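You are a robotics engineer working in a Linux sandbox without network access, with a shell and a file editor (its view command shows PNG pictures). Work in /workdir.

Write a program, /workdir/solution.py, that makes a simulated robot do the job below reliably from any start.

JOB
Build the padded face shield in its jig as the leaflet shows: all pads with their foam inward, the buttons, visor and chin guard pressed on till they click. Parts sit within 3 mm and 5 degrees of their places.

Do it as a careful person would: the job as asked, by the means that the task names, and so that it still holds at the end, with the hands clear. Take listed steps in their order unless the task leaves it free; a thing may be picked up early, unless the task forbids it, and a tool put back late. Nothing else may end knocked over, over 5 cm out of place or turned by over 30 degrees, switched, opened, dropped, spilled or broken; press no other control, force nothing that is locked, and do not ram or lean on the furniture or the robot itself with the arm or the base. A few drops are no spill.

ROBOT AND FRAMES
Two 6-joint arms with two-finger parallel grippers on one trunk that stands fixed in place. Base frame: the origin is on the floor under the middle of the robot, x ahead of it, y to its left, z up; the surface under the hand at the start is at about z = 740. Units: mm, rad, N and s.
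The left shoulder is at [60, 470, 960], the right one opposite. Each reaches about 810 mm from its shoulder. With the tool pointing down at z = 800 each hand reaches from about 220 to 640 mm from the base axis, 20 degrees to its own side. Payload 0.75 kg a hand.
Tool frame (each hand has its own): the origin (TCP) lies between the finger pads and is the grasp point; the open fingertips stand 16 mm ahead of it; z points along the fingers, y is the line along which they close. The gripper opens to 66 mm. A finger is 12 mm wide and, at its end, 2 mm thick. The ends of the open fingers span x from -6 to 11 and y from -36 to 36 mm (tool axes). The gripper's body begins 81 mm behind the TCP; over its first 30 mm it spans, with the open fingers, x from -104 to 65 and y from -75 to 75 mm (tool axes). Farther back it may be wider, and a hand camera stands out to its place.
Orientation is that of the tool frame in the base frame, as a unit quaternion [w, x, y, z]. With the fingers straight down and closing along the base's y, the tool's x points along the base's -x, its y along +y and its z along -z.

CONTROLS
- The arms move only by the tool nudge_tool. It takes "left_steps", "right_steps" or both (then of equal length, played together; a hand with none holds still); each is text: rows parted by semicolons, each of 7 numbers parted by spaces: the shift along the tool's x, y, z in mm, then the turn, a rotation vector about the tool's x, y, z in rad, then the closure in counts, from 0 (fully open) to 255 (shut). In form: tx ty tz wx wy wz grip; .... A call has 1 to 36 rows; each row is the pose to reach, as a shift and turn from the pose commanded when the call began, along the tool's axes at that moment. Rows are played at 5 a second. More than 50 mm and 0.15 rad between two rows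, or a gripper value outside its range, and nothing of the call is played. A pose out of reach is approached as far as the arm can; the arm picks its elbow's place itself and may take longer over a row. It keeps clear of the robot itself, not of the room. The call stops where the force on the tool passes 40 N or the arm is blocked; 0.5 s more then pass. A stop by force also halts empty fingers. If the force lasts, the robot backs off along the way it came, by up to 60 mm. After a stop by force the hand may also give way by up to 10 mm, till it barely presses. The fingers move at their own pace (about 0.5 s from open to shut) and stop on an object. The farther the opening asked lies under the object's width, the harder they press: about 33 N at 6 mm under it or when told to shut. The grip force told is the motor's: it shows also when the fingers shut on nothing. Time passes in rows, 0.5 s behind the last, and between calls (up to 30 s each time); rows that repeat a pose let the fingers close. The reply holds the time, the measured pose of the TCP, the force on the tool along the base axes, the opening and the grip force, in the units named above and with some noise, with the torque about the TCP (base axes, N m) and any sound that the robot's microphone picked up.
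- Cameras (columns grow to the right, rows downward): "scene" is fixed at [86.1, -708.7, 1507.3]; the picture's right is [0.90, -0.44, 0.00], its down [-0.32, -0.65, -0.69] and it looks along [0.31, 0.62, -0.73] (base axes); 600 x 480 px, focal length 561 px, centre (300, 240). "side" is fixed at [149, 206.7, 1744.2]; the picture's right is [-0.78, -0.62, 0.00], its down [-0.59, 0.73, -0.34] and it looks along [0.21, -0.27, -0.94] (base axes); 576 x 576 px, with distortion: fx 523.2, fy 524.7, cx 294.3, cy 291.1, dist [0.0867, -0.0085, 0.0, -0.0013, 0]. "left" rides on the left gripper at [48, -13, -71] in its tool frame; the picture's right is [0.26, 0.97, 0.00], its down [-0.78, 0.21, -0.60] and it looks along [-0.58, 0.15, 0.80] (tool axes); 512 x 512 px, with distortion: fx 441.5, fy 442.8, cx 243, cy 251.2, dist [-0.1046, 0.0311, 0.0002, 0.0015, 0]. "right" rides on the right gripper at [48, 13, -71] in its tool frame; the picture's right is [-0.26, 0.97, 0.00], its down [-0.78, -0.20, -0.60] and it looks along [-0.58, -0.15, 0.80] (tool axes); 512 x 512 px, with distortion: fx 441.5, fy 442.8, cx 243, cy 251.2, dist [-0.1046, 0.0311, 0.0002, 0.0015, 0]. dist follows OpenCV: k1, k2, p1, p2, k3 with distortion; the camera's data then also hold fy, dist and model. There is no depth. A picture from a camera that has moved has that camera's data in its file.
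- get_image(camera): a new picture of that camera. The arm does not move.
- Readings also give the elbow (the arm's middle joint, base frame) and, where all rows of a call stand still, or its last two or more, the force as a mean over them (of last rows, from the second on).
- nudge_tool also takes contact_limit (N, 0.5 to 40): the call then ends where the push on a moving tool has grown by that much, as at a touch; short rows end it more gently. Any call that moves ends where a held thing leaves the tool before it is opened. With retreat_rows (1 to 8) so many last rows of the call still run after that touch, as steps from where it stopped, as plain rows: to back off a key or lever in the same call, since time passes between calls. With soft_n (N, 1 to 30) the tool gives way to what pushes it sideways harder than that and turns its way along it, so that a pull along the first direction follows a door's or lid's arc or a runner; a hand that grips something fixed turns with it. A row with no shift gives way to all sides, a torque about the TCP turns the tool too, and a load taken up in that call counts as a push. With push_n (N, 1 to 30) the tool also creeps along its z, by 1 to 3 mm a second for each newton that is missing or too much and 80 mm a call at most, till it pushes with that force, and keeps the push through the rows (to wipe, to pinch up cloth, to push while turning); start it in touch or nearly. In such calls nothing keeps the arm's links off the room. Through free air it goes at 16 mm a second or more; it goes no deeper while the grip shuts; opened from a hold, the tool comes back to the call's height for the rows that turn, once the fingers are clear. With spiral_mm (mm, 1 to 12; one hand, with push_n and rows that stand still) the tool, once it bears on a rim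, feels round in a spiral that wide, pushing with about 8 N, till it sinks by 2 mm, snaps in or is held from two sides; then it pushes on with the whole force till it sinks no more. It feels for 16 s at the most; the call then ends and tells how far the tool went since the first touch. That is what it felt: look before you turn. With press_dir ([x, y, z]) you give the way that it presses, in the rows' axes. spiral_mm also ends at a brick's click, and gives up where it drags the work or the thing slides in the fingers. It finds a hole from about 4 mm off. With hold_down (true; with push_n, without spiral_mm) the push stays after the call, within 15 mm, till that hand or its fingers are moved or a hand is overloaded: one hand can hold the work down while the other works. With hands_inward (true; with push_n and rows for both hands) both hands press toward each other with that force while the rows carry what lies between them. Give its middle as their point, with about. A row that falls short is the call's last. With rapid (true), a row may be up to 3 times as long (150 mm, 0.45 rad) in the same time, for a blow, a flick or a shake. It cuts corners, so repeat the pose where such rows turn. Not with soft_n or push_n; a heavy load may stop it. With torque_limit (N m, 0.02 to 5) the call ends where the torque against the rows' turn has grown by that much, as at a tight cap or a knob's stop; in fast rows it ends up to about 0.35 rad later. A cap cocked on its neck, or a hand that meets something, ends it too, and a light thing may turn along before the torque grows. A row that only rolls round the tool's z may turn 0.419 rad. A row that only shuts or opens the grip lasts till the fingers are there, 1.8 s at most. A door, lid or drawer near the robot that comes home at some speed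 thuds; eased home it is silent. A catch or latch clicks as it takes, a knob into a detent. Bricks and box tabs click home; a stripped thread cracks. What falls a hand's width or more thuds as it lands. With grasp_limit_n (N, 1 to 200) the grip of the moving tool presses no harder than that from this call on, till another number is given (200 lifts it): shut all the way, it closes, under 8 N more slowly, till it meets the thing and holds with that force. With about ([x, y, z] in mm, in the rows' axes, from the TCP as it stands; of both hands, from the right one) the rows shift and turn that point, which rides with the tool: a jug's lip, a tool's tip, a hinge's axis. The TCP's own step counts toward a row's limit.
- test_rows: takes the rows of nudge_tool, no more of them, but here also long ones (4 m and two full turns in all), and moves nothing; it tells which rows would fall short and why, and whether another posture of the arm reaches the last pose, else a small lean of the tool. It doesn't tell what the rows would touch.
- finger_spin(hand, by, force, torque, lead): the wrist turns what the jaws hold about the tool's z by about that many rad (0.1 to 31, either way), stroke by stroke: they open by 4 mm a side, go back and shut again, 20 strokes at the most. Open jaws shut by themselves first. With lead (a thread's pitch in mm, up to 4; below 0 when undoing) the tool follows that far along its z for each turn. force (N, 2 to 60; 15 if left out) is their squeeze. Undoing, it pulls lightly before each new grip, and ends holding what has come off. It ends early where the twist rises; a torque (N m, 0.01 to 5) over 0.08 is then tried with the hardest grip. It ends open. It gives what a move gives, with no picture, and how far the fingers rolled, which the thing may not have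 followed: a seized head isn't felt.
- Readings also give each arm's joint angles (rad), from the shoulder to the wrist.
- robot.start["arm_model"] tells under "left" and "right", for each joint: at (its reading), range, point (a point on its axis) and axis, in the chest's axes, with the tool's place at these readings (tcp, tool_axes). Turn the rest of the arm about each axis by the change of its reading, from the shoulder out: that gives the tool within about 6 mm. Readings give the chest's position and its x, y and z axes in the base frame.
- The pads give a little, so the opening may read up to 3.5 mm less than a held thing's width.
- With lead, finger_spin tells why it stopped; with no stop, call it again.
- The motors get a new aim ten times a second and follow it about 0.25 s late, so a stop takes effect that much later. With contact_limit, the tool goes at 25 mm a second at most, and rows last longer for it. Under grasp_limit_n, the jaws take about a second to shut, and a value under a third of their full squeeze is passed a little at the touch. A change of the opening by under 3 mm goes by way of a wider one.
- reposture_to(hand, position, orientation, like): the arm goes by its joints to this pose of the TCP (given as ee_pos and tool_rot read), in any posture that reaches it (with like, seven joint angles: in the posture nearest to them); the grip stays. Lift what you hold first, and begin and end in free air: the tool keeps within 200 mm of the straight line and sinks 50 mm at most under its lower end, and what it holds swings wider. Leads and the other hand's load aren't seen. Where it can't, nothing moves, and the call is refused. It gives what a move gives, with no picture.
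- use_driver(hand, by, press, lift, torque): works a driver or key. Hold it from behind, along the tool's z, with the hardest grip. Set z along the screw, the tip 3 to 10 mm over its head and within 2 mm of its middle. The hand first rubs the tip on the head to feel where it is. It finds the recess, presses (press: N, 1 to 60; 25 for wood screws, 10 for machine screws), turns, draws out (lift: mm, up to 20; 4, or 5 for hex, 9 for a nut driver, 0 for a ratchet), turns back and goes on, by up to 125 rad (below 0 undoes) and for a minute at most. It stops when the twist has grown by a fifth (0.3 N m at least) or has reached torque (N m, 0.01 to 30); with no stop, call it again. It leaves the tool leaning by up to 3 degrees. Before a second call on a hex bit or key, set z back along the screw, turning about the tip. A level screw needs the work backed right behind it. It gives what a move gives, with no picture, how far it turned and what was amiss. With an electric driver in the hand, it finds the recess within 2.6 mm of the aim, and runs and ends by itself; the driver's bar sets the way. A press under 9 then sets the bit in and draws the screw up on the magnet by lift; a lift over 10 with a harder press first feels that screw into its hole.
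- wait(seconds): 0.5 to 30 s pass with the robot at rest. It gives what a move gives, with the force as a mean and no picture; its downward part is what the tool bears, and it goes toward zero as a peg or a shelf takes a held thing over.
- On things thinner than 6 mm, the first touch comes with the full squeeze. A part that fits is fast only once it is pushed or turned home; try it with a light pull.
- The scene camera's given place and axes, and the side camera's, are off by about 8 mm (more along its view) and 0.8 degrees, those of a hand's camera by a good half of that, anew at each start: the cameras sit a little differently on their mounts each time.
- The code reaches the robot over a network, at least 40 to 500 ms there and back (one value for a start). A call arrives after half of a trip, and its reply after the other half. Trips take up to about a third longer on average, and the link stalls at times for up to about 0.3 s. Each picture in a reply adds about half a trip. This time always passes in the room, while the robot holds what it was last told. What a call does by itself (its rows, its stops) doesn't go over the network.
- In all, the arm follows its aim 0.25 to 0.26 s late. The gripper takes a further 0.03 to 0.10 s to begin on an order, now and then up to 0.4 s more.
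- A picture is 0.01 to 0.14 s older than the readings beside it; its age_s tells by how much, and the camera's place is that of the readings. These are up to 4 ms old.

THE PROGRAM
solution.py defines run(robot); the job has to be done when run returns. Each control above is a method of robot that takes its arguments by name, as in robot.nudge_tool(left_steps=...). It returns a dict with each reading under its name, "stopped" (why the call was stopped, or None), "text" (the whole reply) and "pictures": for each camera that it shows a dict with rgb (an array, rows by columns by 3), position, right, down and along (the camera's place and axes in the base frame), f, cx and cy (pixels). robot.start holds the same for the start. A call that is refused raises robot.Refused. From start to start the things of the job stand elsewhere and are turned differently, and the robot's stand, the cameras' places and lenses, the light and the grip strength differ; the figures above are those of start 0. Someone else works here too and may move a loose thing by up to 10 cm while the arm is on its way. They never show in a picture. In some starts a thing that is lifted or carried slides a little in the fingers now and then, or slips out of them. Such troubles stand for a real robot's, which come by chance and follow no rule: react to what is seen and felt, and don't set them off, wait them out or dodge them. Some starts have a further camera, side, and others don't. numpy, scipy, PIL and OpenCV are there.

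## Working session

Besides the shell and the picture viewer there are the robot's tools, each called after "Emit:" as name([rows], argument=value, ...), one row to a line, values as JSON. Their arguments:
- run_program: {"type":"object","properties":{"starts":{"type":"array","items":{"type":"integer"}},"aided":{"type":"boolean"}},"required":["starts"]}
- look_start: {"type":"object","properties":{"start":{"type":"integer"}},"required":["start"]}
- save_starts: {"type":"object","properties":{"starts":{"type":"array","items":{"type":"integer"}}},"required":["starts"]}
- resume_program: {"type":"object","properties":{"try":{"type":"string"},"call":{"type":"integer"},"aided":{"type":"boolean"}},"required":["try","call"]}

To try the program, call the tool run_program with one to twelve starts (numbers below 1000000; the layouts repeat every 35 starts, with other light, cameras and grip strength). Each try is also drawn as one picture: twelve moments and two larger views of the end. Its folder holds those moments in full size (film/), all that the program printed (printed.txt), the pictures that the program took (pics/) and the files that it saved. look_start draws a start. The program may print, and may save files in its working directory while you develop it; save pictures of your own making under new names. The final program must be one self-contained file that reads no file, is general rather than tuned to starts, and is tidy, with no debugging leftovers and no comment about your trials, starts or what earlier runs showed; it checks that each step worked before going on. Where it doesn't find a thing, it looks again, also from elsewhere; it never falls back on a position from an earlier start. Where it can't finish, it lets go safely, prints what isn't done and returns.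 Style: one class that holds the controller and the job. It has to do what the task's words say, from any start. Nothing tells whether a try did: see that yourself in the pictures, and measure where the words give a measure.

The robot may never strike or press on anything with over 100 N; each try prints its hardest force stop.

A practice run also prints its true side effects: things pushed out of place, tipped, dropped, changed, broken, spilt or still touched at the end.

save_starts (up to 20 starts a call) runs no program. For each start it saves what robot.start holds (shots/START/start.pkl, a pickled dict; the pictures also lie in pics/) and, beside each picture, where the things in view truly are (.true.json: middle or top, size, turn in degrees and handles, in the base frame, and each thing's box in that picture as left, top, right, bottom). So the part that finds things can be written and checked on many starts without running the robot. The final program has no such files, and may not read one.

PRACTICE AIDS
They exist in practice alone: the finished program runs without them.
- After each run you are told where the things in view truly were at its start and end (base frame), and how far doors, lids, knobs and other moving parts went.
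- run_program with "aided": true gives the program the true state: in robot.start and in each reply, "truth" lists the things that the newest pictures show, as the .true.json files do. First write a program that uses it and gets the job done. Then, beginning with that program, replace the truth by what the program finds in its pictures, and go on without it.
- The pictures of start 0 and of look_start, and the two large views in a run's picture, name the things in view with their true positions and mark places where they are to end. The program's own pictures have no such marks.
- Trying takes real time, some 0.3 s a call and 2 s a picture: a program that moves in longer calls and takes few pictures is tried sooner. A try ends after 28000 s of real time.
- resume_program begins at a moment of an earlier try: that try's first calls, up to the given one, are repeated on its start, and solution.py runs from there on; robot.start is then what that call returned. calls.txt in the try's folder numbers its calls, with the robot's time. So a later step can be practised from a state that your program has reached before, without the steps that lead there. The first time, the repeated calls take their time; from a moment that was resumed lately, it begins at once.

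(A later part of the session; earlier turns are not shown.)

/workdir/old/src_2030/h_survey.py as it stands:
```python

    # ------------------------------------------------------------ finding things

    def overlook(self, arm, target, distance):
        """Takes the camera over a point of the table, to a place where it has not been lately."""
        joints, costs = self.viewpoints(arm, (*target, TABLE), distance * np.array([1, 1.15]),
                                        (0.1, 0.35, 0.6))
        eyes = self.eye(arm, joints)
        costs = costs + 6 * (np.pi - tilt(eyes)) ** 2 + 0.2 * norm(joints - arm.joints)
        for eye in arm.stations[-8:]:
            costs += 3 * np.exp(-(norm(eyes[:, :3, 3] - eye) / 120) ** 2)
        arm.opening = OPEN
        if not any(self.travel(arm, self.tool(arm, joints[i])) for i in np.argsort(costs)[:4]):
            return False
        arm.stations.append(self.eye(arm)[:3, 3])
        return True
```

```bash
cd /workdir; cat src/g_class.py
```

```text
# ---------------------------------------------------------------- the controller and the job

ON_TABLE = (0.15, 0.002)          # how far a resting part may be off in height and in tilt
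MODEL_ERROR = np.diag(np.repeat((0.12, 0.0012), 3) ** 2)
JOLT = np.array([0.5, 0.1, 0.5, 0.005, 0.03, 0.005])  # how far a part may shift in the fingers
SLIDE = np.array([4, 0.5, 4, 0.03, 0.2, 0.03])        # and how far it may slide there
SUBSETS = np.array(list(itertools.product((False, True), repeat=6)))
RELEASE = 8.0                     # by which the fingers open to let go
APPROACH = np.array([0, 35, 70])[:, None, None]     # heights at which a grip is checked
PLATE_GRID = grid(np.linspace(-120, 120, 13), np.linspace(-120, 120, 13), [0]).reshape(-1, 3)
QUARTERS = np.array([(330, -200), (330, -470), (620, -470), (620, -200), (330, 280), (620, 280)])
RASTER = grid((450, 300, 600), np.arange(-500, 401, 150)).reshape(-1, 2)
LOW_THINGS = TABLE + 12           # the level that a hand on its way takes for the ground
AWKWARD = 12                      # the cost of a carry above which a stopover is considered
MOST_SETBACKS = 8                 # in one step
ASIDE = shift((0, 0, 0, 0, 1.2, 0, -1.2), (0, 0, 1.2, -1.2, 0, 0, 0), 0)   # tries at a gate
UPWARD = shift(0, 0, 1) - np.eye(4)


def require(condition, trouble):
    """Ends a step that has not worked."""
    if not condition:
        raise RuntimeError(trouble)


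def raised(place, height):
    return place + np.multiply.outer(height, UPWARD)


def planar(distance, angle):
    """The spread of a resting part that may be off by this distance and angle."""
    return np.array([distance, distance, ON_TABLE[0], ON_TABLE[1], ON_TABLE[1], angle])


def sideways_doubt(keys, spread):
    """How far a part's keys may be off across its own z, as a standard deviation."""
    slopes = np.array([adjoint(pose(-np.array(key)))[:2] for key in keys])
    return np.sqrt(np.linalg.eigvalsh(slopes @ spread @ slopes.transpose(0, 2, 1)).max())


def read_tool(reply, hand):
    axes = Rotation.from_quat(np.roll(reply[f"{hand}_tool_rot"], -1)).as_matrix()
    return pose(reply[f"{hand}_ee_pos"], axes)


def read_eye(picture):
    u, _, v = np.linalg.svd(np.transpose([picture[axis] for axis in ("right", "down", "along")]))
    return pose(picture["position"], u @ v)


class ShieldBuilder:
    """Finds the parts, and fits them one after the other as the leaflet shows."""

    def __init__(self, robot):
        self.robot, self.kinds = robot, part_kinds()
        self.state, self.spread = np.zeros(0), np.zeros((0, 0))
        self.things, self.leads, self.seats = [], {}, leaflet_steps()
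        self.snaps, self.setbacks, self.chance = 0, 0, np.random.default_rng(0)
        self.tops, self.clutter = MAP[..., -1, 2], np.zeros((0, 3))
        self.arms = [self.new_arm("left", -1), self.new_arm("right", 1)]

    # ------------------------------------------------------------ what is known

    def new_slot(self, spread):
        """Makes room in the filter for entries with these standard deviations."""
        slot = slice(len(self.state), len(self.state) + len(spread))
        self.state = np.pad(self.state, (0, len(spread)))
        self.spread = np.pad(self.spread, (0, len(spread)))
        self.spread[slot, slot] = np.diag(np.square(spread))
        return slot

    def new_arm(self, name, side):
        start = self.robot.start
        tool = read_tool(start, name)
        joints = backward(side, tool)
        return Record(name=name, side=side, slot=self.new_slot(ARM_SPREAD), joints=joints,
                      camera=inverse(tool) @ read_eye(start["pictures"][name]),
                      view=read_view(start["pictures"][name]), aim=joints - droop(joints),
                      aim_known=False, opening=OPEN, gap=start[f"{name}_finger_gap"], load=None,
                      least_gap=0, force=np.zeros(3), stations=[])

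    def new_thing(self, name, place, spread):
        thing = Record(slot=self.new_slot(spread), name=name, kind=self.kinds[name], place=place,
                       solid=self.kinds[name].solid, holder=None, base=None, fitted=False,
                       stopovers=0)
        self.things.append(thing)
        return thing

    def forget(self, thing):
        self.leads[thing.name] = self.middle(thing)
        self.anchor(thing, thing.place)
        self.things.remove(thing)

    def named(self, name):
        return [thing for thing in self.things if thing.name == name]

    def links(self, arm, joints=None, state=None):
        """The true poses of the forearm and of the tool at these joint readings."""
        joints = arm.joints if joints is None else joints
        errors = (self.state if state is None else state)[..., arm.slot]
        forearm, tool = forward(arm.side, joints + joint_errors(errors, joints))
        base = pose(shoulder(arm.side)) @ twist(errors[..., BASE]) @ pose(-shoulder(arm.side))
        return base @ forearm, base @ tool @ twist(errors[..., FLANGE] + errors[..., DRIFT])

    def tool(self, arm, joints=None, state=None):
        return self.links(arm, joints, state)[1]

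    def eye(self, arm, joints=None, state=None):
        errors = (self.state if state is None else state)[..., arm.slot]
        return self.tool(arm, joints, state) @ arm.camera @ twist(errors[..., MOUNT])

    def postures(self, arm, tools):
        """The joint readings that put the tool truly at these poses, and their strain."""
        errors = self.state[arm.slot]
        base = pose(shoulder(arm.side)) @ twist(errors[BASE]) @ pose(-shoulder(arm.side))
        bare = inverse(base) @ tools @ inverse(twist(errors[FLANGE] + errors[DRIFT]))
        true = backward(arm.side, bare)
        joints = true - joint_errors(errors, true - joint_errors(errors, true))
        return joints, strain(arm.side, bare, true)

    def where(self, thing, state=None):
        own = thing.place @ twist((self.state if state is None else state)[..., thing.slot])
        if thing.holder:
            return self.tool(thing.holder, state=state) @ own
        return self.where(thing.base, state) @ own if thing.base else own

    def middle(self, thing):
        """The point of the table under a thing's middle."""
        return carry(self.where(thing), thing.solid.middles).mean(0)[:2]

    def anchor(self, thing, place, holder=None, base=None):
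        """Forgets what was known of a thing's pose, and puts it in a hand, on a base or by itself."""
        thing.place, thing.holder, thing.base = place, holder, base
        self.state[thing.slot] = self.spread[thing.slot] = self.spread[:, thing.slot] = 0
        for arm in self.arms:
            if arm is holder or arm.load is thing:
                arm.load = thing if arm is holder else None

    def loosen(self, thing, spread, about=np.eye(4)):
        """Allows for a move of the thing, along and about the axes of a pose in its own frame."""
        moves = adjoint(about) * spread
        self.spread[thing.slot, thing.slot] += moves @ moves.T

    def linearised(self, function):
        """A pose that is a function of the filter's state, and its twist for each entry of that."""
        nudge, size = 1e-5, len(self.state)
        poses = function(self.state + nudge * np.eye(size + 1, size, -1))
        return poses[0], untwist(inverse(poses[0]) @ poses[1:]).T / nudge

    def note_tool(self, arm, tool):
        """Takes in a reading of the tool's pose. What was learnt of its drift fades as it moves."""
        joints = backward(arm.side, tool)
        kept = np.exp(-norm(joints - arm.joints) / 0.5)
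        drift = np.arange(len(self.state))[arm.slot][DRIFT]
        self.state[drift] *= kept
        self.spread[drift] *= kept
        self.spread[:, drift] *= kept
        self.spread[drift, drift] += (1 - kept ** 2) * DRIFT_SPREAD ** 2
        arm.joints = joints

    def note(self, reply):
        for arm in self.arms:
            self.note_tool(arm, read_tool(reply, arm.name))
            arm.gap = reply[f"{arm.name}_finger_gap"]
            arm.force = np.array(reply[f"{arm.name}_contact_force"])
        self.snaps += "snap" in reply["text"]
        return reply

    # ------------------------------------------------------------ looking

    def bodies(self, arm, without=None, joints=None):
        """All that this hand's camera may see, as solids with their poses in its frame."""
        other = self.other(arm)
        forearm, tool = self.links(other)
        bodies = [(fingers_solid(round(arm.gap * 2) / 2), self.tool(arm, joints)),
                  (fingers_solid(round(other.gap * 2) / 2), tool), (HAND_SOLID, tool),
                  (FOREARM_SOLID, forearm)]
        bodies += [(thing.solid, self.where(thing)) for thing in self.things if thing is not without]
        to_eye = inverse(self.eye(arm, joints))
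        return [(body, to_eye @ place) for body, place in bodies]

    def measure(self, arm, body, world_pose, others, tries=1, search=None):
        """Fits a body whose pose is a function of the filter's state, and learns from a good fit."""
        seen, slopes = self.linearised(lambda state: inverse(self.eye(arm, state=state))
                                       @ world_pose(state))
        shared = self.spread @ slopes.T
        search = slopes @ shared if search is None else search
        found = best_fit(arm.view, body, seen, search, others, tries)
        if found and found.good:
            soften = np.linalg.inv(np.eye(6) + found.told @ MODEL_ERROR)
            told, pull = soften @ found.told, soften @ found.pull
            gain = shared @ np.linalg.inv(np.eye(6) + told @ slopes @ shared)
            self.state += gain @ pull
            self.spread -= gain @ told @ shared.T
            self.spread = (self.spread + self.spread.T) / 2
        return found

    def track(self, arm, thing, **how):
        """Whether the hand's newest picture shows the thing; None if it cannot tell."""
        found = self.measure(arm, thing.solid, lambda state: self.where(thing, state),
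                             self.bodies(arm, without=thing), **how)
        return found and found.good

    def snap(self, arm):
        picture = self.robot.get_image(camera=arm.name)["pictures"][arm.name]
        self.note_tool(arm, read_eye(picture) @ inverse(arm.camera))
        arm.view = read_view(picture)

    def look(self, arm, *wanted):
        """Takes a picture, and tracks these things and the landmarks in it. Tells which were seen."""
        self.snap(arm)
        seen = [self.track(arm, thing) for thing in wanted]
        for thing in self.things:
            if thing not in wanted and not thing.holder and (thing.kind.landmark or not thing.base):
                self.track(arm, thing)
        return seen

    def find_mount(self, arm):
        """Learns from the open fingers how the camera sits on the hand."""
        found = self.measure(arm, fingers_solid(OPEN), lambda state: self.tool(arm, state=state), [])
        return found and found.good

    def viewpoints(self, arm, target, distances, slants):
        """Clear postures in which the camera looks at a point, and how awkward each is."""
        way, slant, roll, far = grid(np.arange(12) * np.pi / 6, slants, np.arange(12) * np.pi / 6,
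                                     distances).reshape(-1, 4).T
        tools = (pose(target) @ turn(2, way) @ turn(1, np.pi - slant) @ turn(2, roll)
                 @ shift(0, 0, -far) @ inverse(arm.camera @ turn(0, 0.1)))
        joints, costs = self.postures(arm, tools)
        joints, costs = joints[costs < 3], costs[costs < 3]
        clear = self.path_room(arm, joints, self.obstacles(arm)) > 24 if len(joints) else []
        return joints[clear], costs[clear]

    def relation(self, thing, base):
        """A part's pose on a base, and its covariance."""
        relative, slopes = self.linearised(lambda state: inverse(self.where(base, state))
                                           @ self.where(thing, state))
        return relative, slopes @ self.spread @ slopes.T

    def watch(self, arm, thing, base):
        """Takes the camera to where it tells most about how a part lies over its base."""
        relative, spread = self.relation(thing, base)
        known = np.linalg.inv(spread + MODEL_ERROR)

        def doubt_after(joints):
            spread = 0
            for body, to_part in ((thing, np.eye(6)), (base, adjoint(inverse(relative)))):
                place = inverse(self.eye(arm, joints)) @ self.where(body)
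                slopes = outline(arm.view, body.solid, place, self.bodies(arm, body, joints)).slopes
                told = slopes.T @ slopes * (len(slopes) > 20) + np.diag(np.repeat((1e-3, 9), 3))
                spread += to_part @ (np.linalg.inv(told) + MODEL_ERROR) @ to_part.T
            return sideways_doubt(thing.kind.keys, np.linalg.inv(known + np.linalg.inv(spread)))

        target = carry(self.where(thing), thing.kind.keys).mean(0)
        distances = 0.25 * norm(thing.solid.hull.corners).max() + np.array([155, 195, 240, 295])
        joints, costs = self.viewpoints(arm, target, distances, (0.4, 0.75, 1.05, 1.3))
        costs[norm(self.eye(arm, joints)[:, :3, 3] - self.eye(arm)[:3, 3]) < 60] += 30
        some = self.chance.permutation(len(costs))[:36]
        best = sorted(some, key=lambda i: doubt_after(joints[i]) * (20 + costs[i]))[:4]
        return any(self.travel(arm, self.tool(arm, joints[i])) for i in best)

    # ------------------------------------------------------------ moving

    def play(self, arm, aims, pace=1.0):
        """Leads the arm's aim through these joint angles."""
        path = [arm.aim]
        for aim in aims:
            tools = forward(arm.side, np.linspace(path[-1], aim, 21))[1]
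            steps = 20 * untwist(inverse(tools[:-1]) @ tools[1:])
            rows = max(norm(steps[:, :3]).max() / 44, norm(steps[:, 3:]).max() / 0.13) / pace
            path += list(np.linspace(path[-1], aim, int(rows) + 2)[1:])
        closure = round(np.interp(arm.opening, *CLOSURES))
        for first in range(0, len(path) - 1, 18):
            tools = forward(arm.side, np.array(path[first:first + 19]))[1]
            rows = ";".join(" ".join(f"{value:.5f}" for value in row) + f" {closure}"
                            for row in untwist(inverse(tools[0]) @ tools[1:]))
            reply = self.note(self.robot.nudge_tool(**{f"{arm.name}_steps": rows}))
            arm.aim = path[first:first + 19][-1]
            if reply["stopped"] or "out of reach" in reply["text"]:
                arm.aim, arm.aim_known = arm.joints, False
                raise RuntimeError(f"the {arm.name} arm was stopped: {reply['stopped'] or 'out of reach'}")
        require(not self.has_dropped(arm), f"the {arm.name} hand has lost its part")

    def has_dropped(self, arm):
        return arm.load and arm.gap < arm.least_gap

    def reset_aim(self, arm):
        """Gives the arm an absolute pose, so that its aim is known again. Needs free air."""
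        tool = forward(arm.side, arm.aim)[1]
        self.note(self.robot.reposture_to(
            hand=arm.name, position=tool[:3, 3].tolist(), like=np.insert(arm.aim, 2, 0).tolist(),
            orientation=np.roll(Rotation.from_matrix(tool[:3, :3]).as_quat(), 1).tolist()))
        arm.aim_known = True

    def fingers(self, arm, opening):
        arm.opening = opening
        self.play(arm, [arm.aim] * 3)

    def step(self, arm, change, push=0.0):
        """Turns the joints by this much, and pushes down with this force."""
        aim = aim_for(arm.joints, change) + give(arm.side, arm.joints, (0, 0, -push))
        self.play(arm, [aim], pace=0.4)

    def correction(self, arm, goal, keys):
        """The turns of the joints that bring the keys (points of the tool) nearest to the goal.

        A joint that is moved lands a little off, so only those are moved that are worth it.
        Gives the turns, and the size of the error that there is now.
        """
        joints = self.postures(arm, goal)[0]
        tools = self.tool(arm, np.vstack([joints + 1e-4 * np.eye(6), arm.joints]))
        errors = (carry(tools, keys) - carry(goal, keys)) * (1, 1, 0.25) / np.sqrt(len(keys))
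        errors = np.c_[errors.reshape(7, -1), 20 * untwist(inverse(goal) @ tools)[:, 3:]]
        slopes, off = errors[:6].T / 1e-4, arm.joints - joints
        changes = -(np.linalg.pinv(slopes * SUBSETS[:, None], 1e-6) @ (slopes @ off)) * SUBSETS
        scatter = SUBSETS * (0.0005 + 0.12 * stiction(joints)) * norm(slopes.T)
        costs = (norm((off + changes) @ slopes.T) ** 2 + norm(scatter) ** 2
                 + (10 * norm(changes + off * SUBSETS)) ** 2)
        return changes[np.argmin(costs)], norm(errors[6])

    def settle(self, arm, goal, keys, tolerance=0.45, rounds=8):
        """Brings the tool to the goal in free air. Gives the error that is left."""
        for done in range(rounds + 1):
            change, error = self.correction(arm, goal, keys)
            if error < tolerance or not change.any() or done == rounds:
                return error
            self.step(arm, change * (0.8 if error < 1.5 else 1))

    # ------------------------------------------------------------ keeping clear

    def other(self, arm):
        return self.arms[arm is self.arms[0]]

    def obstacles(self, arm, without=None, arms=True):
        """Points on everything that this arm must not touch."""
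        forearm, tool = self.links(self.other(arm))
        clouds = [carry(self.where(thing), thing.solid.cloud) for thing in self.things
                  if thing.holder is not arm and thing is not without]
        if not self.named("visor"):
            clouds.append(ROOF)
        if arms:
            clouds += [carry(tool, HAND_CLOUD), carry(forearm, FOREARM_CLOUD)]
        return np.vstack([self.clutter, *clouds])

    def room(self, arm, joints, opening, cloud):
        """For each posture, the free room round the fingers and round the rest of the arm."""
        forearm, tool = self.links(arm, joints)
        fingers = [distance_to(shape, tool, cloud) for shape in finger_shapes(round(opening))]
        as_read = carry(forward(arm.side, joints)[1], HAND_CLOUD)[..., ::2]
        bulk = [distance_to(FOREARM_SHAPE, forearm, cloud), (as_read - SHELF).max(2).min(1) + 6]
        for shape in HAND_SHAPES:
            bulk += [distance_to(shape, tool, cloud),
                     carry(tool, shape.corners)[..., 2].min(1) - TABLE - PLATE / 2]
        return np.min(fingers, 0), np.min(bulk, 0)

    def path_room(self, arm, joints, cloud):
        """The free room round the arm and its load at each posture."""
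        tool = self.tool(arm, joints)
        rooms = [*self.room(arm, joints, arm.gap, cloud), carry(tool, [(3, 0, 16)])[:, 0, 2] - LOW_THINGS]
        if arm.load:
            places = tool @ inverse(self.tool(arm)) @ self.where(arm.load)
            hull = arm.load.solid.hull
            rooms += [distance_to(hull, places, cloud),
                      carry(places, hull.corners)[..., 2].min(1) - LOW_THINGS]
        return np.min(rooms, 0)

    def travel(self, arm, goal):
        """Takes the tool to a pose, rising on the way as far as is needed to stay clear."""
        cloud, here, end = self.obstacles(arm), self.tool(arm), self.postures(arm, goal)[0]
        wanted = min(20, *self.path_room(arm, np.array([arm.joints, end]), cloud) - 1)
        lowest, routes = min(here[2, 3], goal[2, 3]), []
        for level in lowest + np.array([0, 30, 60, 100, 150, 200, 260, 330]):
            tops = [raised(p, max(level - p[2, 3], 0)) for p in (here, goal)]
            stops = [arm.joints, *self.postures(arm, np.array(tops))[0], end]
            path = np.vstack([np.linspace(a, b, int(abs(b - a).max() / 0.04) + 2)
                              for a, b in itertools.pairwise(stops)])
            routes.append((self.path_room(arm, path, cloud).min(), stops))
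            if routes[-1][0] >= wanted:
                break
        room, stops = max(routes, key=lambda route: route[0])
        if room < min(wanted, 4):
            return False
        aims = [aim_for(a, b - a) for a, b in itertools.pairwise(stops) if abs(b - a).max() > 0.003]
        if aims:
            self.play(arm, aims, pace=0.7 if arm.load else 1.0)
        return True
```

```bash
cd /workdir; cat src/h_plan.py src/h_survey.py src/j_job.py src/z_run.py
```

```text
    # ------------------------------------------------------------ choosing hand and grip

    def grip_costs(self, arm, thing, place, taking):
        """How awkward it is to take or leave a part at this place, with each of its grips.

        Gives the costs, infinite for what cannot be done, and the tool's poses in the part's frame.
        """
        grips = thing.kind.grips
        cloud = self.obstacles(arm, without=thing, arms=False)
        cloud = np.vstack([cloud, carry(place, thing.solid.cloud)])
        openings = grips.opening if taking else grips.width + RELEASE
        joints, costs = self.postures(arm, raised(place @ grips.tools, APPROACH))
        costs = costs.max(0)
        for opening in np.unique(openings):
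            some = np.isfinite(costs) & (openings == opening)
            if some.any():
                rooms = self.room(arm, joints[:, some].reshape(-1, 6), opening, cloud)
                fingers, bulk = (room.reshape(len(APPROACH), -1).min(0) for room in rooms)
                costs[some] += np.where((fingers > 0.5) & (bulk > 6),
                                        2 / (fingers + 1e-9) + (12 / (bulk + 1e-9)) ** 2, np.inf)
        return costs.min(0) + grips.cost / 2, grips.tools[costs.argmin(0), np.arange(len(openings))]

    def plan(self, thing, start, end):
        """The best way to carry a part from one pose to another in one grip."""
        plans = []
        for arm in self.arms:
            taking, held = self.grip_costs(arm, thing, start, True)
            leaving, left = self.grip_costs(arm, thing, end, False)
            best = np.argmin(taking + leaving + self.setbacks * self.chance.random(len(taking)))
            plans.append(Record(cost=(taking + leaving)[best], arm=arm, held=held[best],
                                width=thing.kind.grips.width[best],
                                opening=thing.kind.grips.opening[best],
                                spin=left[best] @ inverse(held[best])))
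        return min(plans, key=lambda plan: plan.cost)

    def free_places(self, thing):
        """Poses on the bare table where a part may be set down."""
        cells, bare = MAP[:, :, 0], np.pad(self.tops[1:-1, 1:-1] == TABLE, 1)
        spots = cells[::2, ::2][bare[::2, ::2] & (cells[::2, ::2, 0] < 660)]
        places = flat(*spots.T[..., None], np.arange(12) * np.pi / 6).reshape(-1, 4, 4)
        places = places @ pose(-thing.solid.middles.mean(0) * (1, 1, 0))
        taken = [cells[~bare], carry(self.where(self.named("jig")[0]), PLATE_GRID)]
        taken += [carry(self.where(other), other.solid.cloud) for other in self.things
                  if other is not thing]
        points = carry(places, thinned(thing.solid.cloud * (1, 1, 0), 15))[..., :2]
        gaps = cKDTree(np.vstack(taken)[:, :2]).query(points, distance_upper_bound=30)[0]
        return places[gaps.min(1) > 29]

    def stopover(self, thing, end):
        """The best place to set a part down and take it anew on its way, and what that costs."""
        start, places, grips = self.where(thing), self.free_places(thing), thing.kind.grips
        totals = 0.002 * (norm(places[:, :3, 3] - start[:3, 3]) + norm(places[:, :3, 3] - end[:3, 3]))
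        for place, taking in ((start, True), (end, False)):
            legs = []
            for arm in self.arms:
                costs = self.grip_costs(arm, thing, place, taking)[0]
                some = np.argsort(costs)[:10]
                tools = places[:, None, None] @ grips.tools[::2, some]
                legs.append((self.postures(arm, tools)[1] + costs[some] + grips.cost[some] / 2).min((1, 2)))
            totals = totals + np.min(legs, 0)
        options = [(self.plan(thing, start, place).cost + self.plan(thing, place, end).cost, place)
                   for place in places[np.argsort(totals)[:40:8]]]
        return min(options, key=lambda option: option[0], default=(np.inf, None))

    # ------------------------------------------------------------ finding things

    def coverage(self, arm, thing):
        """How much of a thing should be in sight, and how much of that shows its paint."""
        paint, chart = PAINTS.index(thing.kind.paint), read_chart(arm.view, self.bodies(arm))
        own = draw([(thing.solid, inverse(self.eye(arm)) @ self.where(thing))]) == paint
        sight = own & chart.clear & (chart.expected == paint)
        return sight.sum() / max(own.sum(), 1), chart.shows[paint][sight].sum() / max(sight.sum(), 1)

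    def has_gone(self, arm, thing):
        """Whether the picture shows that a thing which could not be tracked is not at its place."""
        sight, painted = self.coverage(arm, thing)
        if sight < 0.3 or painted > 0.7:
            return False
        self.loosen(thing, planar(3, 0.05))
        return not self.track(arm, thing, tries=4) and painted < 0.5

    def add(self, arm, name, place, unseen):
        """Takes in a thing that was sighted, in the stead of an unseen one that it must be."""
        reach = 45 if len(self.named(name)) < self.kinds[name].count else np.inf
        gaps = [(norm((self.where(thing) - place)[:3, 3]), index)
                for index, thing in enumerate(unseen) if thing.name == name]
        if gaps and min(gaps)[0] < reach:
            self.forget(unseen.pop(min(gaps)[1]))
        if len(self.named(name)) < self.kinds[name].count:
            thing = self.new_thing(name, flat(*place[:2, 3], TABLE, heading(place)), planar(100, 0.5))
            if not self.track(arm, thing, search=SEARCH):
                self.forget(thing)

    def scan(self, arm):
        """Takes a picture, forgets what has gone, finds what is new, and maps the free table."""
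        things = sorted(self.things, key=lambda thing: -thing.kind.area)
        unseen = []
        for thing, seen in zip(things, self.look(arm, *things)):
            if not (seen or thing.fitted or thing.holder or thing.name == "jig"):
                if seen is False and self.has_gone(arm, thing):
                    self.forget(thing)
                else:
                    unseen.append(thing)
        for name, kind in self.kinds.items():
            if len(self.named(name)) < kind.count or name in (thing.name for thing in unseen):
                bodies = self.bodies(arm)
                for place, sure in sightings(arm.view, read_chart(arm.view, bodies), kind,
                                             self.eye(arm), bodies):
                    if sure:
                        self.add(arm, name, place, unseen)
                    else:
                        self.leads[name] = carry(place, kind.solid.middles).mean(0)[:2]
            if not self.named("jig"):
                return
        cells = np.clip(chart_cells(carry(inverse(self.eye(arm)), MAP)), 0, SIDE - 1)
        free = read_chart(arm.view, self.bodies(arm)).free[cells[..., 0], cells[..., 1]]
        self.tops = np.minimum(self.tops, np.where(free, MAP[..., 2], np.inf).min(2))
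        self.clutter = clutter_points(self.tops)

    def overlook(self, arm, target, distance):
        """Scans the table round a point, from a place where the camera has not been lately."""
        self.park(self.other(arm))
        joints, costs = self.viewpoints(arm, (*target, TABLE), distance * np.array([1, 1.15, 1.35]),
                                        (0.1, 0.35, 0.6))
        eyes = self.eye(arm, joints)
        costs = (costs + 6 * (np.pi - tilt(eyes)) ** 2 + 0.2 * norm(joints - arm.joints)
                 + 0.01 * norm(eyes[:, :3, 3] - (*target, TABLE)))
        for eye in arm.stations[-8:]:
            costs += 3 * np.exp(-(norm(eyes[:, :3, 3] - eye) / 120) ** 2)
        arm.opening = OPEN
        if any(self.travel(arm, self.tool(arm, joints[i])) for i in np.argsort(costs)[:4]):
            arm.stations.append(self.eye(arm)[:3, 3])
            self.scan(arm)

    def nearer_arm(self, target):
        return self.arms[int(target[1] < 0)]

    def missing(self):
        return [name for name, kind in self.kinds.items() if len(self.named(name)) < kind.count]

    def search(self, names):
        """Follows its leads, and looks the table over, till all things of these names are found."""
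        near = next((self.leads[name] for name in names if name in self.leads), RASTER.mean(0))
        spots = list(RASTER[np.argsort(norm(RASTER - near))])
        for view in itertools.count():
            wanted = [name for name in self.missing() if name in names]
            if not (wanted and spots):
                return
            leads = [name for name in wanted if name in self.leads]
            target = self.leads.pop(leads[0]) if leads and view % 4 < 3 else spots.pop(0)
            self.overlook(self.nearer_arm(target), target, 360)

    def survey(self):
        """Finds the jig, learns on it how both arms are off, and finds the parts."""
        self.search(["jig"])
        require(self.named("jig"), "the jig is not found")
        middle = self.middle(self.named("jig")[0])
        for arm, spots in zip(self.arms, (QUARTERS[4:], QUARTERS[:4])):
            for target, distance in [(middle, 380), (middle, 280)] + [(spot, 380) for spot in spots]:
                self.overlook(arm, target, distance)
        self.search(self.kinds)

    # ------------------------------------------------------------ the job

    def sits(self, thing, seat):
        """Whether the part is known to lie in its seat."""
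        sideways, up = np.hsplit(self.offsets(thing, self.over(seat)), [2])
        return norm(sideways).max() < 2.5 and abs(up).max() < seat.play

    def verify(self, arm, thing, seat):
        """Looks at a part that this hand has just let go of. Tells whether it lies in its seat."""
        watcher = self.other(arm)
        seen = self.look(arm, seat.on, thing)[1]
        for views in range(3):
            if views == 0 or self.watch(watcher, thing, seat.on):
                seen = self.look(watcher, seat.on, thing)[1] or seen
            self.status("end", thing, self.over(seat), 0, seat.on)
            if seen and self.sits(thing, seat):
                return True
            if not seen:
                self.loosen(thing, (3, 3, 3, 0.1, 0.1, 0.1))
                seen = self.track(watcher, thing, tries=16)
        if not seen:
            self.forget(thing)
        return False

    def choose(self, seat):
        """The part that is to go into this seat, freshly seen."""
        self.search([seat.name, "visor"])
        loose = [thing for thing in self.named(seat.name) if not thing.fitted]
        require(loose, f"no {seat.name} is found")
        thing = min(loose, key=lambda thing: (
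            not thing.base, len(loose) > 1 and self.plan(thing, self.where(thing), self.over(seat)).cost))
        self.overlook(self.nearer_arm(self.middle(thing)), self.middle(thing), 300)
        require(thing in self.things and self.named("visor"), "things are not where they were")
        return thing

    def fill(self, seat):
        """Fits a part into this seat, or brings one a stage nearer to it."""
        seat.on, seat.spin = self.named(seat.base)[0], np.eye(4)
        thing = self.choose(seat)
        start, end = self.where(thing), self.over(seat)
        plan = self.plan(thing, start, end)
        self.say("=====", seat.name, plan.arm.name, "cost %.1f" % plan.cost, self.middle(thing))
        if plan.cost > AWKWARD and thing.stopovers < 3:
            cost, place = self.stopover(thing, end)
            self.say("stopover %.1f" % cost, place is not None and place[:2, 3])
            if cost < plan.cost:
                plan = self.plan(thing, start, place)
                self.pick(thing, plan)
                self.lift(thing)
                thing.stopovers += 1
                return self.set_down(thing, place @ plan.spin)
        require(np.isfinite(plan.cost), f"the {seat.name} cannot be reached")
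        seat.spin = plan.spin
        self.pick(thing, plan)
        if self.put(thing, seat):
            self.look(self.other(plan.arm), seat.on, thing)
            self.status("snapped", thing, self.over(seat), 0, seat.on)
        else:
            require(self.verify(plan.arm, thing, seat) and not seat.snap, f"the {seat.name} is not home")
        seat.part, thing.fitted, self.setbacks = thing, True, 0

    def lay_aside(self, thing):
        """Sets a held part down on the nearest free place that the hand can reach."""
        arm, places = thing.holder, self.free_places(thing)
        joints, costs = self.postures(arm, raised(places @ self.hold(thing), APPROACH[:, 0]))
        costs = costs.max(0) + 0.01 * norm((places - self.where(thing))[:, :3, 3])
        some = np.argsort(costs)[:200]
        rooms = self.room(arm, joints[0, some], arm.gap + RELEASE, self.obstacles(arm, arms=False))
        some = some[np.isfinite(costs[some]) & (np.min(rooms, 0) > 10)]
        require(len(some), f"there is no place for the {thing.name}")
        self.set_down(thing, places[some[0]])

    def recover(self):
        """Takes both hands up and empties them."""
        for arm in self.arms:
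            if self.has_dropped(arm):
                self.forget(arm.load)
            level = self.tool(arm)[2, 3]
            self.rise(arm, np.clip((TABLE + 70 if self.named("visor") else TABLE + 220) - level, 20, 220))
        for arm in self.arms:
            if arm.load:
                self.park(self.other(arm))
                self.lay_aside(arm.load)

    def open_seat(self):
        return next((seat for seat in self.seats if not seat.part), None)

    def build(self):
        for arm in self.arms:
            self.find_mount(arm)
            self.reset_aim(arm)
        surveyed = False
        while self.open_seat() and self.setbacks < MOST_SETBACKS:
            try:
                if self.setbacks:
                    self.recover()
                if not surveyed:
                    self.survey()
                    surveyed = True
                self.fill(self.open_seat())
            except (RuntimeError, self.robot.Refused) as trouble:
                print(f"Setback: {trouble}.")
                self.setbacks += 1
        self.recover()
        for arm in self.arms:
            self.park(arm)
        undone = [seat.name for seat in self.seats if not seat.part]
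        print(f"Not fitted: {', '.join(undone)}." if undone else "The face shield is built.")


def run(robot):
    ShieldBuilder(robot).build()
```

```bash
cd /workdir; cat src/i_hand.py; cat tools/dev.py tools/x11.py tools/rep.py tools/env2.py tools/ed.py
```

```text
    # ------------------------------------------------------------ taking and putting

    def go(self, arm, goal):
        require(self.travel(arm, goal), f"the {arm.name} arm has no free way")

    def park(self, arm):
        goal = flat(300, -450 * arm.side, 1050) @ turn(1, np.pi)
        if norm((self.tool(arm) - goal)[:3, 3]) > 50:
            arm.opening = OPEN
            self.go(arm, goal)

    def rise(self, arm, height):
        self.step(arm, self.postures(arm, raised(self.tool(arm), height))[0] - arm.joints)
        if not arm.aim_known:
            self.reset_aim(arm)

    def pick(self, thing, plan):
        arm, held = plan.arm, plan.held
        self.park(self.other(arm))
        arm.opening = plan.opening
        self.go(arm, raised(self.where(thing) @ held, 40))
        for heights in ((), (20, 8, 0), (0,)):
            for height in heights:
                self.settle(arm, raised(self.where(thing) @ held, height), FINGERTIPS[None, :3, 3],
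                            tolerance=1.0, rounds=3 if height else 2)
            self.loosen(thing, planar(1, 0.02) / (1 + 2 * len(heights)))
            require(self.look(arm, thing) != [False] or not self.has_gone(arm, thing),
                    f"the {thing.name} is not where it was")
            off = untwist(inverse(held) @ inverse(self.where(thing)) @ self.tool(arm))
            if abs(off[:3]).max() < 2.5:
                break
        self.fingers(arm, SHUT)
        self.say("picked", arm.name, off[:3], np.degrees(off[3:]), "gap", arm.gap)
        arm.least_gap = plan.width / 2 - 1
        if not arm.least_gap < arm.gap < plan.width + 2:
            self.fingers(arm, plan.opening)
            raise RuntimeError(f"the fingers have missed the {thing.name}")
        self.anchor(thing, inverse(held @ twist(off * (1, 0, 1, 0, 1, 0))), holder=arm)
        self.loosen(thing, (0.7, 0.7, 0.7, 0.02, 0.04, 0.02), held @ FINGERTIPS)

    def lift(self, thing):
        self.rise(thing.holder, 30)
        self.look(thing.holder, thing)

    def hold(self, thing):
        """The tool's pose in the frame of the part that it holds."""
        return inverse(self.where(thing)) @ self.tool(thing.holder)

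    def carrying(self, thing, place):
        """The goal and the keys for the tool that bring the part in its fingers to a place."""
        hold = self.hold(thing)
        return place @ hold, carry(inverse(hold), thing.kind.keys)

    def bring(self, thing, place):
        goal = self.carrying(thing, place)[0]
        require(np.isfinite(self.postures(thing.holder, goal)[1]), f"the {thing.name} is held amiss")
        self.go(thing.holder, goal)
        self.loosen(thing, JOLT, self.hold(thing) @ FINGERTIPS)

    def over(self, seat, height=0):
        return raised(self.where(seat.on) @ seat.place @ seat.spin, height)

    def offsets(self, thing, place):
        """How far the part's keys lie from where they would with the part at this place."""
        keys = thing.kind.keys
        return carry(inverse(place) @ self.where(thing), keys) - keys

    def height(self, thing, place):
        return self.offsets(thing, place)[:, 2].mean()

    def lower(self, thing, place, floor, most):
        """Lowers the part to this height over a place. Where it sticks, it pushes harder and harder.

        Ends at a snap, or where the most force does not help.
        """
        arm, push, snaps = thing.holder, 0, self.snaps
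        while push <= most and self.snaps == snaps and (before := self.height(thing, place)) > floor:
            goal = raised(place, max(before - 3.5, floor - 1.5))
            self.step(arm, self.correction(arm, *self.carrying(thing, goal))[0], push)
            self.status("push %d" % push, thing, place, 2)
            sunk = before - self.height(thing, place)
            push = 0 if sunk > 2.5 else push + 3 * (sunk < 1)

    def see_load(self, arm, thing, *others):
        """Looks at a held part, and searches the picture for it if it has slid in the fingers."""
        seen = self.look(arm, *others, thing)
        if seen[-1] is False:
            self.loosen(thing, SLIDE, self.hold(thing) @ FINGERTIPS)
            seen[-1] = self.track(arm, thing, tries=16)
        return all(seen)

    def let_go(self, thing, base=None):
        arm = thing.holder
        self.step(arm, np.zeros(6), 1.5)
        place = self.where(thing)
        self.anchor(thing, inverse(self.where(base)) @ place if base
                    else flat(*place[:2, 3], TABLE, heading(place)), base=base)
        self.loosen(thing, (1, 1, 2, 0.02, 0.02, 0.02) if base else planar(2, 0.04))
        self.fingers(arm, arm.gap + RELEASE + 2)
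        self.rise(arm, 35)

    def set_down(self, thing, place):
        arm = thing.holder
        self.bring(thing, raised(place, 35))
        self.see_load(arm, thing)
        self.settle(arm, *self.carrying(thing, raised(place, 12)), 1.0, 3)
        self.lower(thing, place, -3, 3)
        self.let_go(thing)

    def line_up(self, thing, seat):
        """Holds the part over its seat, and looks till it is known well enough how it lies there."""
        arm, hover = thing.holder, seat.gate + seat.hover
        watcher = self.other(arm)
        self.bring(thing, self.over(seat, hover))
        self.loosen(seat.on, planar(0.5, 0.005) / 2)
        sure = self.see_load(arm, thing, seat.on)
        for views in range(5):
            self.status("hover", thing, self.over(seat), 1, seat.on)
            if abs(self.offsets(thing, self.over(seat, hover))).max() > 6:
                self.bring(thing, self.over(seat, hover))
            watched = self.watch(watcher, thing, seat.on) and self.see_load(watcher, thing, seat.on)
            sure = sure or watched
            doubt = sideways_doubt(thing.kind.keys, self.relation(thing, seat.on)[1])
            if (watched and doubt < seat.doubt * (1 + views / 4)
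                    and abs(self.offsets(thing, self.over(seat, hover))).max() < 10):
                return
        require(sure and doubt < 3 * seat.doubt, f"the {thing.name} cannot be lined up")

    def is_in(self, thing, seat):
        """Whether the part has passed the gate of its seat."""
        offsets = self.offsets(thing, self.over(seat))
        return abs(offsets[:, :2]).max() < 6 and -8 < offsets[:, 2].mean() < seat.gate - 3

    def enter(self, thing, seat):
        """Takes the part through the gate. Where it sticks, it looks again, then tries beside."""
        arm, snaps = thing.holder, self.snaps
        for attempt, aside in enumerate(ASIDE):
            if attempt in (0, 1, 5):
                self.line_up(thing, seat)
            self.settle(arm, *self.carrying(thing, self.over(seat, seat.gate + 3.5) @ aside), 0.8, 3)
            self.look(arm, seat.on, thing)
            self.look(self.other(arm), seat.on, thing)
            self.settle(arm, *self.carrying(thing, self.over(seat, seat.gate + 2) @ aside), rounds=5)
            self.status("gate", thing, self.over(seat), 1, seat.on)
            self.lower(thing, self.over(seat) @ aside, seat.gate - 4, 3)
            if self.snaps > snaps or self.is_in(thing, seat):
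                return
            self.status("stuck", thing, self.over(seat), 0, seat.on)
            self.rise(arm, 4)
        raise RuntimeError(f"the {thing.name} does not go in")

    def press(self, thing, seat):
        """Pushes a part that has passed the gate all the way home."""
        self.lower(thing, self.over(seat), -4 if seat.snap else -1, seat.snap or 3)
        for along in (seat.rub, -seat.rub, 0) if seat.rub else ():
            goal = self.over(seat, self.height(thing, self.over(seat)) - 2) @ shift(along, 0, 0)
            self.step(thing.holder, self.correction(thing.holder, *self.carrying(thing, goal))[0], 3)
            self.status("rub", thing, self.over(seat), 2)

    def put(self, thing, seat):
        """Fits the held part and lets go of it. Tells whether it snapped on."""
        arm, snaps = thing.holder, self.snaps
        try:
            if not self.is_in(thing, seat):
                self.lift(thing)
                self.enter(thing, seat)
            if self.snaps == snaps:
                self.press(thing, seat)
        except RuntimeError:
            if self.snaps == snaps and (self.has_dropped(arm) or not self.is_in(thing, seat)):
                raise
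        self.status("pressed", thing, self.over(seat), 0, seat.on)
        self.let_go(thing, seat.on)
        return self.snaps > snaps
import pickle,time
np.set_printoptions(linewidth=220,suppress=True,precision=2)
NAMES={'shield frame':('frame',90,(-14.45,0)),'back strap':('strap',90,(16,0)),'strap button':('button',0,(0,0)),'wide pad':('wide pad',180,(0,-5)),'temple pad':('temple pad',180,(0,-5)),'shield visor':('visor',90,(31.7,0)),'chin guard':('chin guard',90,(11.5,0))}
def from_truth(t):
    n,a,(x,y)=NAMES[t['name']]; c=t['centre']
    return n,flat(c[0],c[1],c[2]-t['size'][2]/2,np.radians(t['yaw']+a))@shift(x,y,0)
def show(P): 
    return '(%.1f %.1f %.1f | %.1f %.1f yaw %.1f)'%(*P[:3,3],*np.degrees([np.arcsin(P[2,1]),-np.arcsin(P[2,0]),heading(P)]))
LAST=[0,0]; fit0=fit
def fit(view,body,expected,spread,others,*a):
    LAST[:]=expected,spread; return fit0(view,body,expected,spread,others,*a)
class Tap:
    """robot wrapper that logs"""
    def __init__(s,r): s.r=r; s.start=r.start; s.Refused=r.Refused; s.log=[]; s.n=0; s.truth={}
    def __getattr__(s,k):
        f=getattr(s.r,k)
        def g(**kw):
            o=f(**kw); s.n+=1; s.last=o
            s.log.append((k,kw,{a:b for a,b in o.items() if a!='pictures'}))
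            extra=[l for l in o['text'].split('\n') if not l.startswith(('left','right','time_s','chest'))]
            if k!='get_image' and (o['stopped'] or extra): print('   #%d'%s.n,k,o['stopped'],extra)
            return o
        return g
class Dev(ShieldBuilder):
    verbose=1
    def __init__(s,robot):
        s.steps=[]; s.np=0; s.marks=[]; s.pics=[]; s.fits=[]; tap=Tap(robot)
        if len(robot.start.get('pictures',{}))<3:
            rows=';'.join(['0 0 -30 0 0 0 %d'%150]+['0 0 -60 0 0 0 0']*3)
            st=dict(robot.nudge_tool(left_steps=rows,right_steps=rows)); st=dict(robot.wait(seconds=1)); st['pictures']={}; T={}
            for h in ('left','right','scene'):
                r=robot.get_image(camera=h); st['pictures'][h]=r['pictures'][h]; T.update({(t['name'],tuple(t['centre'])):t for t in r.get('truth',[])})
            st['truth']=list(T.values()); tap.start=st; s.np=3; s.pics=[None]*3
        super().__init__(tap)
    def seed(s,jig):
        s.jig=s.new_thing('jig',jig,planar(4,0.01)); s.seats=leaflet_steps()
        for t in s.robot.start['truth']:
            if t['name'] in NAMES:
                n,P=from_truth(t); s.new_thing(n,P,planar(2,0.03))
        for seat in s.seats:
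            seat.done=False
            if not s.named(seat.base): continue
            seat.on=s.named(seat.base)[0]
            for t in s.named(seat.name):
                if norm(t.place[:3,3]-(s.where(seat.on)@seat.place)[:3,3])<12 and not t.base:
                    s.anchor(t,seat.place,base=seat.on); s.loosen(t,planar(0.7,0.01)); t.fitted=seat.done=True
        for t in s.things:
            if not t.base: t.place[2,3]=TABLE
        print('seeded',[(t.name,t.fitted) for t in s.things])
    def say(s,*a): print('   #%d'%s.robot.n,*a)
    def status(s,tag,thing,place,level=0,base=None):
        if level>s.verbose+1: return
        a=thing.holder; x=()
        if base:
            sp=s.relation(thing,base)[1]; x=('doubt %.2f sdz %.1f'%(sideways_doubt(thing.kind.keys,sp),sp[2,2]**.5),)
        print('      %-8s #%d'%(tag,s.robot.n),show(inverse(place)@s.where(thing)),*x,*(('F',a.force,'gap',a.gap) if a else ()))
    def forget(s,t): s.say('forget',t.name,s.middle(t)); super().forget(t)
    def new_thing(s,name,place,spread): s.say('new',name,show(place)); return super().new_thing(name,place,spread)
    def snap(s,arm):
        s.flush(); super().snap(arm); s.np+=1
        s.cur=arm.view; s.marks=[]; s.curname='o%03d_%s'%(s.np,arm.name[0])
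        s.pics.append(dict(hand=arm.name,joints=[a.joints for a in s.arms],gaps=[a.gap for a in s.arms],n=s.robot.n))
        if s.verbose: print(' pic',s.curname,'#%d'%s.robot.n,show(s.tool(arm)),'gap',arm.gap)
    cur=None
    def flush(s):
        if s.cur is None: return
        im=cv2.resize((255*(s.cur.rgb/255)**0.75).astype(np.uint8)[...,::-1],None,fx=2,fy=2,interpolation=cv2.INTER_CUBIC)
        for f in s.marks:
            for u in pixels(s.cur,f.line.xy): cv2.circle(im,tuple(((u+0.5)*2-0.5).round().astype(int).tolist()),1,(255,0,255) if f.good else (255,255,0),-1)
        cv2.imwrite(s.curname+'.jpg',im[::-1,::-1],[cv2.IMWRITE_JPEG_QUALITY,88]); s.cur=None
    def measure(s,arm,body,wp,others,*a,**kw):
        nm=lambda body:next((k for k,v in s.kinds.items() if v.solid is body),None) or ('hand' if body is HAND_SOLID else 'forearm' if body is FOREARM_SOLID else ('fingers',round(2*min(abs(body.pieces[0][:,1])),1)))
        f=super().measure(arm,body,wp,others,*a,**kw); name=nm(body)
        if f:
            s.fits.append(dict(pic=s.np,name=name,expected=LAST[0],spread=LAST[1],others=[(nm(b),p) for b,p in others],after=inverse(s.eye(arm))@wp(s.state),eye=s.eye(arm),twist=f.twist,good=f.good,share=f.share,count=f.count,surprise=f.surprise))
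            s.marks.append(f)
            if s.verbose: print('    ',name,'ok ' if f.good else 'BAD','share %.2f n %d surprise %.1f'%(f.share,f.count,f.surprise),f.twist[:3].round(1),np.degrees(f.twist[3:]).round(1))
        return f
    def step(s,arm,change,push=0.0):
        q=arm.joints; a0=arm.aim; o=super().step(arm,change,push)
        s.steps.append((arm.name,q,change,arm.aim,arm.joints,push,a0,s.robot.n))
        return o
    def settle(s,arm,goal,keys,*a,**kw):
        n=s.robot.n; e=super().settle(arm,goal,keys,*a,**kw)
        if s.verbose: print('   settle %d calls, left %.2f'%(s.robot.n-n,e),(carry(s.tool(arm),keys)-carry(goal,keys)).mean(0))
        return e
    def save(s):
        s.flush(); pickle.dump(dict(start={k:v for k,v in s.robot.start.items() if k!='pictures'},log=s.robot.log,steps=s.steps,pics=s.pics,fits=s.fits,state=s.state),open('log.pkl','wb'))
    def view_pose(s,arm,target,dist,yaw,pitch):
        T=turn(2,yaw)@turn(1,np.pi+pitch); C=T@arm.camera
        T[:3,3]=np.array(target)-C[:3,3]-C[:3,2]*dist; return T
import sys,traceback
def run(robot):
    out=sys.stdout; sys.stdout=open('trace.txt','w',buffering=1); t0=time.process_time(); b=None
    try:
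        b=Dev(robot); b.verbose=1; b.build()
    except Exception: traceback.print_exc(file=sys.stdout)
    finally:
        sys.stdout.close(); sys.stdout=out
        if b: b.save()
    L=open('trace.txt').read().split('\n')
    print('calls',b.robot.n,'pics',b.np,'cpu %.0f'%(time.process_time()-t0),'setbacks',sum(l.startswith('Setback') for l in L),'stuck',sum(' stuck ' in l for l in L),L[-2][:150])
"""replay(run, start, call, where): runs that try's own solution.py on its logged replies; gives the builder and the module's names"""
import sys,glob,pickle,json,os,io,contextlib,numpy as np
from PIL import Image
sys.path.insert(0,'/workdir/tools'); import geo
class Halt(BaseException): pass
def pic(f):
    p=json.load(open(f[:-3]+'json')); p['rgb']=np.array(Image.open(f).convert('RGB')); return p
class Replay:
    Refused=type('Refused',(Exception,),{})
    def __init__(s,d,stop):
        s.d=d; P=pickle.load(open(d+'/log.pkl','rb')); s.log=P['log']; s.n=0; s.stop=stop
        s.start=dict(P.get('start') or geo.start(int(d.split('start')[-1])))
        s.start['pictures']={h:pic(d+f'/pics/000_{h}.png') for h in ('left','right','scene')}
        s.files=sorted((f for f in glob.glob(d+'/pics/*.png') if '/000_' not in f),key=lambda f:int(f.split('/')[-1].split('_')[0])); s.k=0
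    def __getattr__(s,name):
        def call(**kw):
            if s.n>=s.stop: raise Halt
            k,a,o=s.log[s.n]; assert k==name,(s.n,k,name); s.n+=1; o=dict(o)
            if k=='get_image': o['pictures']={a['camera']:pic(s.files[s.k])}; s.k+=1
            return o
        return call
def replay(run,start,call,method=None):
    d=glob.glob('/workdir/runs/%03d_start%s'%(run,start))[0]; G={}
    exec(compile(open(d+'/solution.py').read(),d+'/solution.py','exec'),G); G['Dev'].flush=lambda s:None
    r=Replay(d,call+(method is not None)*999)
    if method:
        old=getattr(G['Dev'],method)
        def hook(s,*a,**kw):
            if r.n>=call: s.args=a; setattr(G['Dev'],method,old); raise Halt
            return old(s,*a,**kw)
        setattr(G['Dev'],method,hook)
    with contextlib.redirect_stdout(io.StringIO()):
        b=G['Dev'](r)
        try: b.build()
        except Halt: pass
    return b,G
def freeze(b,G,name):
    """state of a builder, to be thawed into the present code"""
    st={k:v for k,v in b.__dict__.items() if k not in ('robot','fits','marks','steps','pics','cur')}
    pickle.dump(st,open(f'/tmp/{name}.pkl','wb'))
def thaw(cls,name):
    b=cls.__new__(cls); b.__dict__.update(pickle.load(open(f'/tmp/{name}.pkl','rb'))); return b
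import sys,glob,pickle,time; sys.path.insert(0,'/workdir/tools')
_src=''.join(open(_f).read() for _f in sorted(glob.glob('/workdir/src/[a-y]*.py'))+['/workdir/tools/dev.py']); open('/tmp/all.py','w').write(_src); exec(compile(_src,'/tmp/all.py','exec'))
from mont import mont
def load(run,st=''): return pickle.load(open(sorted(glob.glob(f'/workdir/runs/{run:03d}_*{st}'))[0]+'/log.pkl','rb'))
def jac(side,q):
    T=forward(side,q+1e-5*np.eye(7,6,-1))[1]; d=untwist(inverse(T[0])@T[1:])/1e-5; R=T[0,:3,:3]
    return np.c_[d[:,:3]@R.T/1000,d[:,3:]@R.T]
def plot(series,title='',w=500,h=380,line=False):
    """series: list of (x,y[,colour list])"""
    im=np.full((h,w,3),255,np.uint8); X=np.concatenate([s[0] for s in series]); Y=np.concatenate([s[1] for s in series])
    def ticks(a,b):
        st=10**np.floor(np.log10((b-a)/4+1e-12)); st*=[1,2,2,5,5,5,5,10,10,10][int((b-a)/4/st)-1]; return np.arange(np.ceil(a/st),b/st)*st
    x0,x1,y0,y1=X.min(),X.max()+1e-9,Y.min(),Y.max()+1e-9
    P=lambda x,y:(int(40+(x-x0)/(x1-x0)*(w-50)),int(h-20-(y-y0)/(y1-y0)*(h-40)))
    for t in ticks(x0,x1): cv2.line(im,P(t,y0),P(t,y1),(220,220,220)); cv2.putText(im,'%g'%round(t,6),(P(t,y0)[0]-8,h-5),0,0.4,(0,0,0))
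    for t in ticks(y0,y1): cv2.line(im,P(x0,t),P(x1,t),(220,220,220)); cv2.putText(im,'%g'%round(t,6),(0,P(x0,t)[1]+4),0,0.4,(0,0,0))
    C=[(200,0,0),(0,0,220),(0,150,0),(0,0,0),(200,0,200),(0,160,200)]
    for k,s in enumerate(series):
        pts=[P(x,y) for x,y in zip(s[0],s[1])]
        for i,p in enumerate(pts):
            c=C[k%6] if len(s)<3 else cv2.applyColorMap(np.uint8([[255*(s[2][i]-min(s[2]))/(max(s[2])-min(s[2])+1e-9)]]),cv2.COLORMAP_JET)[0,0].tolist()
            cv2.circle(im,p,2,c,-1)
            if line and i: cv2.line(im,pts[i-1],p,c)
    cv2.putText(im,title,(45,14),0,0.5,(0,0,0)); return im
def sheet(ims,cols,out='/workdir/v/a.png'):
    ims=list(ims)
    while len(ims)%cols: ims.append(ims[0]*0)
    cv2.imwrite(out,np.vstack([np.hstack(ims[i:i+cols]) for i in range(0,len(ims),cols)]))
import json
from PIL import Image
KINDS=part_kinds()
def body_of(n): return {'hand':HAND_SOLID,'forearm':FOREARM_SOLID}.get(n) or (KINDS[n].solid if isinstance(n,str) else fingers_solid(n[1]))
def rundir(run,st=''): return sorted(glob.glob(f'/workdir/runs/{run:03d}_*{st}'))[0]
@functools.lru_cache(maxsize=400)
def view_at(d,k):
    f=sorted((f for f in glob.glob(d+'/pics/*.png') if '/000_' not in f),key=lambda f:int(f.split('/')[-1].split('_')[0]))[k]
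    p=json.load(open(f[:-3]+'json')); p['rgb']=np.array(Image.open(f).convert('RGB')); return read_view(p)
def fits(run,st=''):
    L=load(run,st); d=rundir(run,st)
    for f in L['fits']:
        if f['pic']==0: continue
        p=L['pics'][f['pic']-1]; yield f,view_at(d,f['pic']-1-len(L['pics'])),body_of(f['name']),[(body_of(n),P) for n,P in f['others']]
def draw_fit(view,body,place,others,k=2):
    line=outline(view,body,place,others); off,seen=find_edges(view,line,2)
    im=cv2.resize(view.rgb.astype(np.uint8)[...,::-1],None,fx=k,fy=k,interpolation=cv2.INTER_CUBIC)
    for u,o,s in zip(pixels(view,line.xy),off,seen):
        cv2.circle(im,tuple(((u+0.5)*k-0.5).round().astype(int).tolist()),1,(0,0,255) if not s else (0,200,0) if abs(o)<1.2 else (255,0,255),-1)
    return im[::-1,::-1]
def sub(f,a,b,n=1):
    f='/workdir/'+f; s=open(f).read(); assert s.count(a)>=1,(f,a); open(f,'w').write(s.replace(a,b) if n==0 else s.replace(a,b,n))
def between(f,a,b,new):
    f='/workdir/'+f; s=open(f).read(); i=s.index(a); j=s.index(b,i) if b else len(s); open(f,'w').write(s[:i]+new+s[j:])
A,B,C,D,E,F,G,H,I='src/a_head.py src/b_solids.py src/c_parts.py src/d_arm.py src/e_vision.py src/f_find.py src/g_class.py src/h_plan.py src/i_hand.py'.split()
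```

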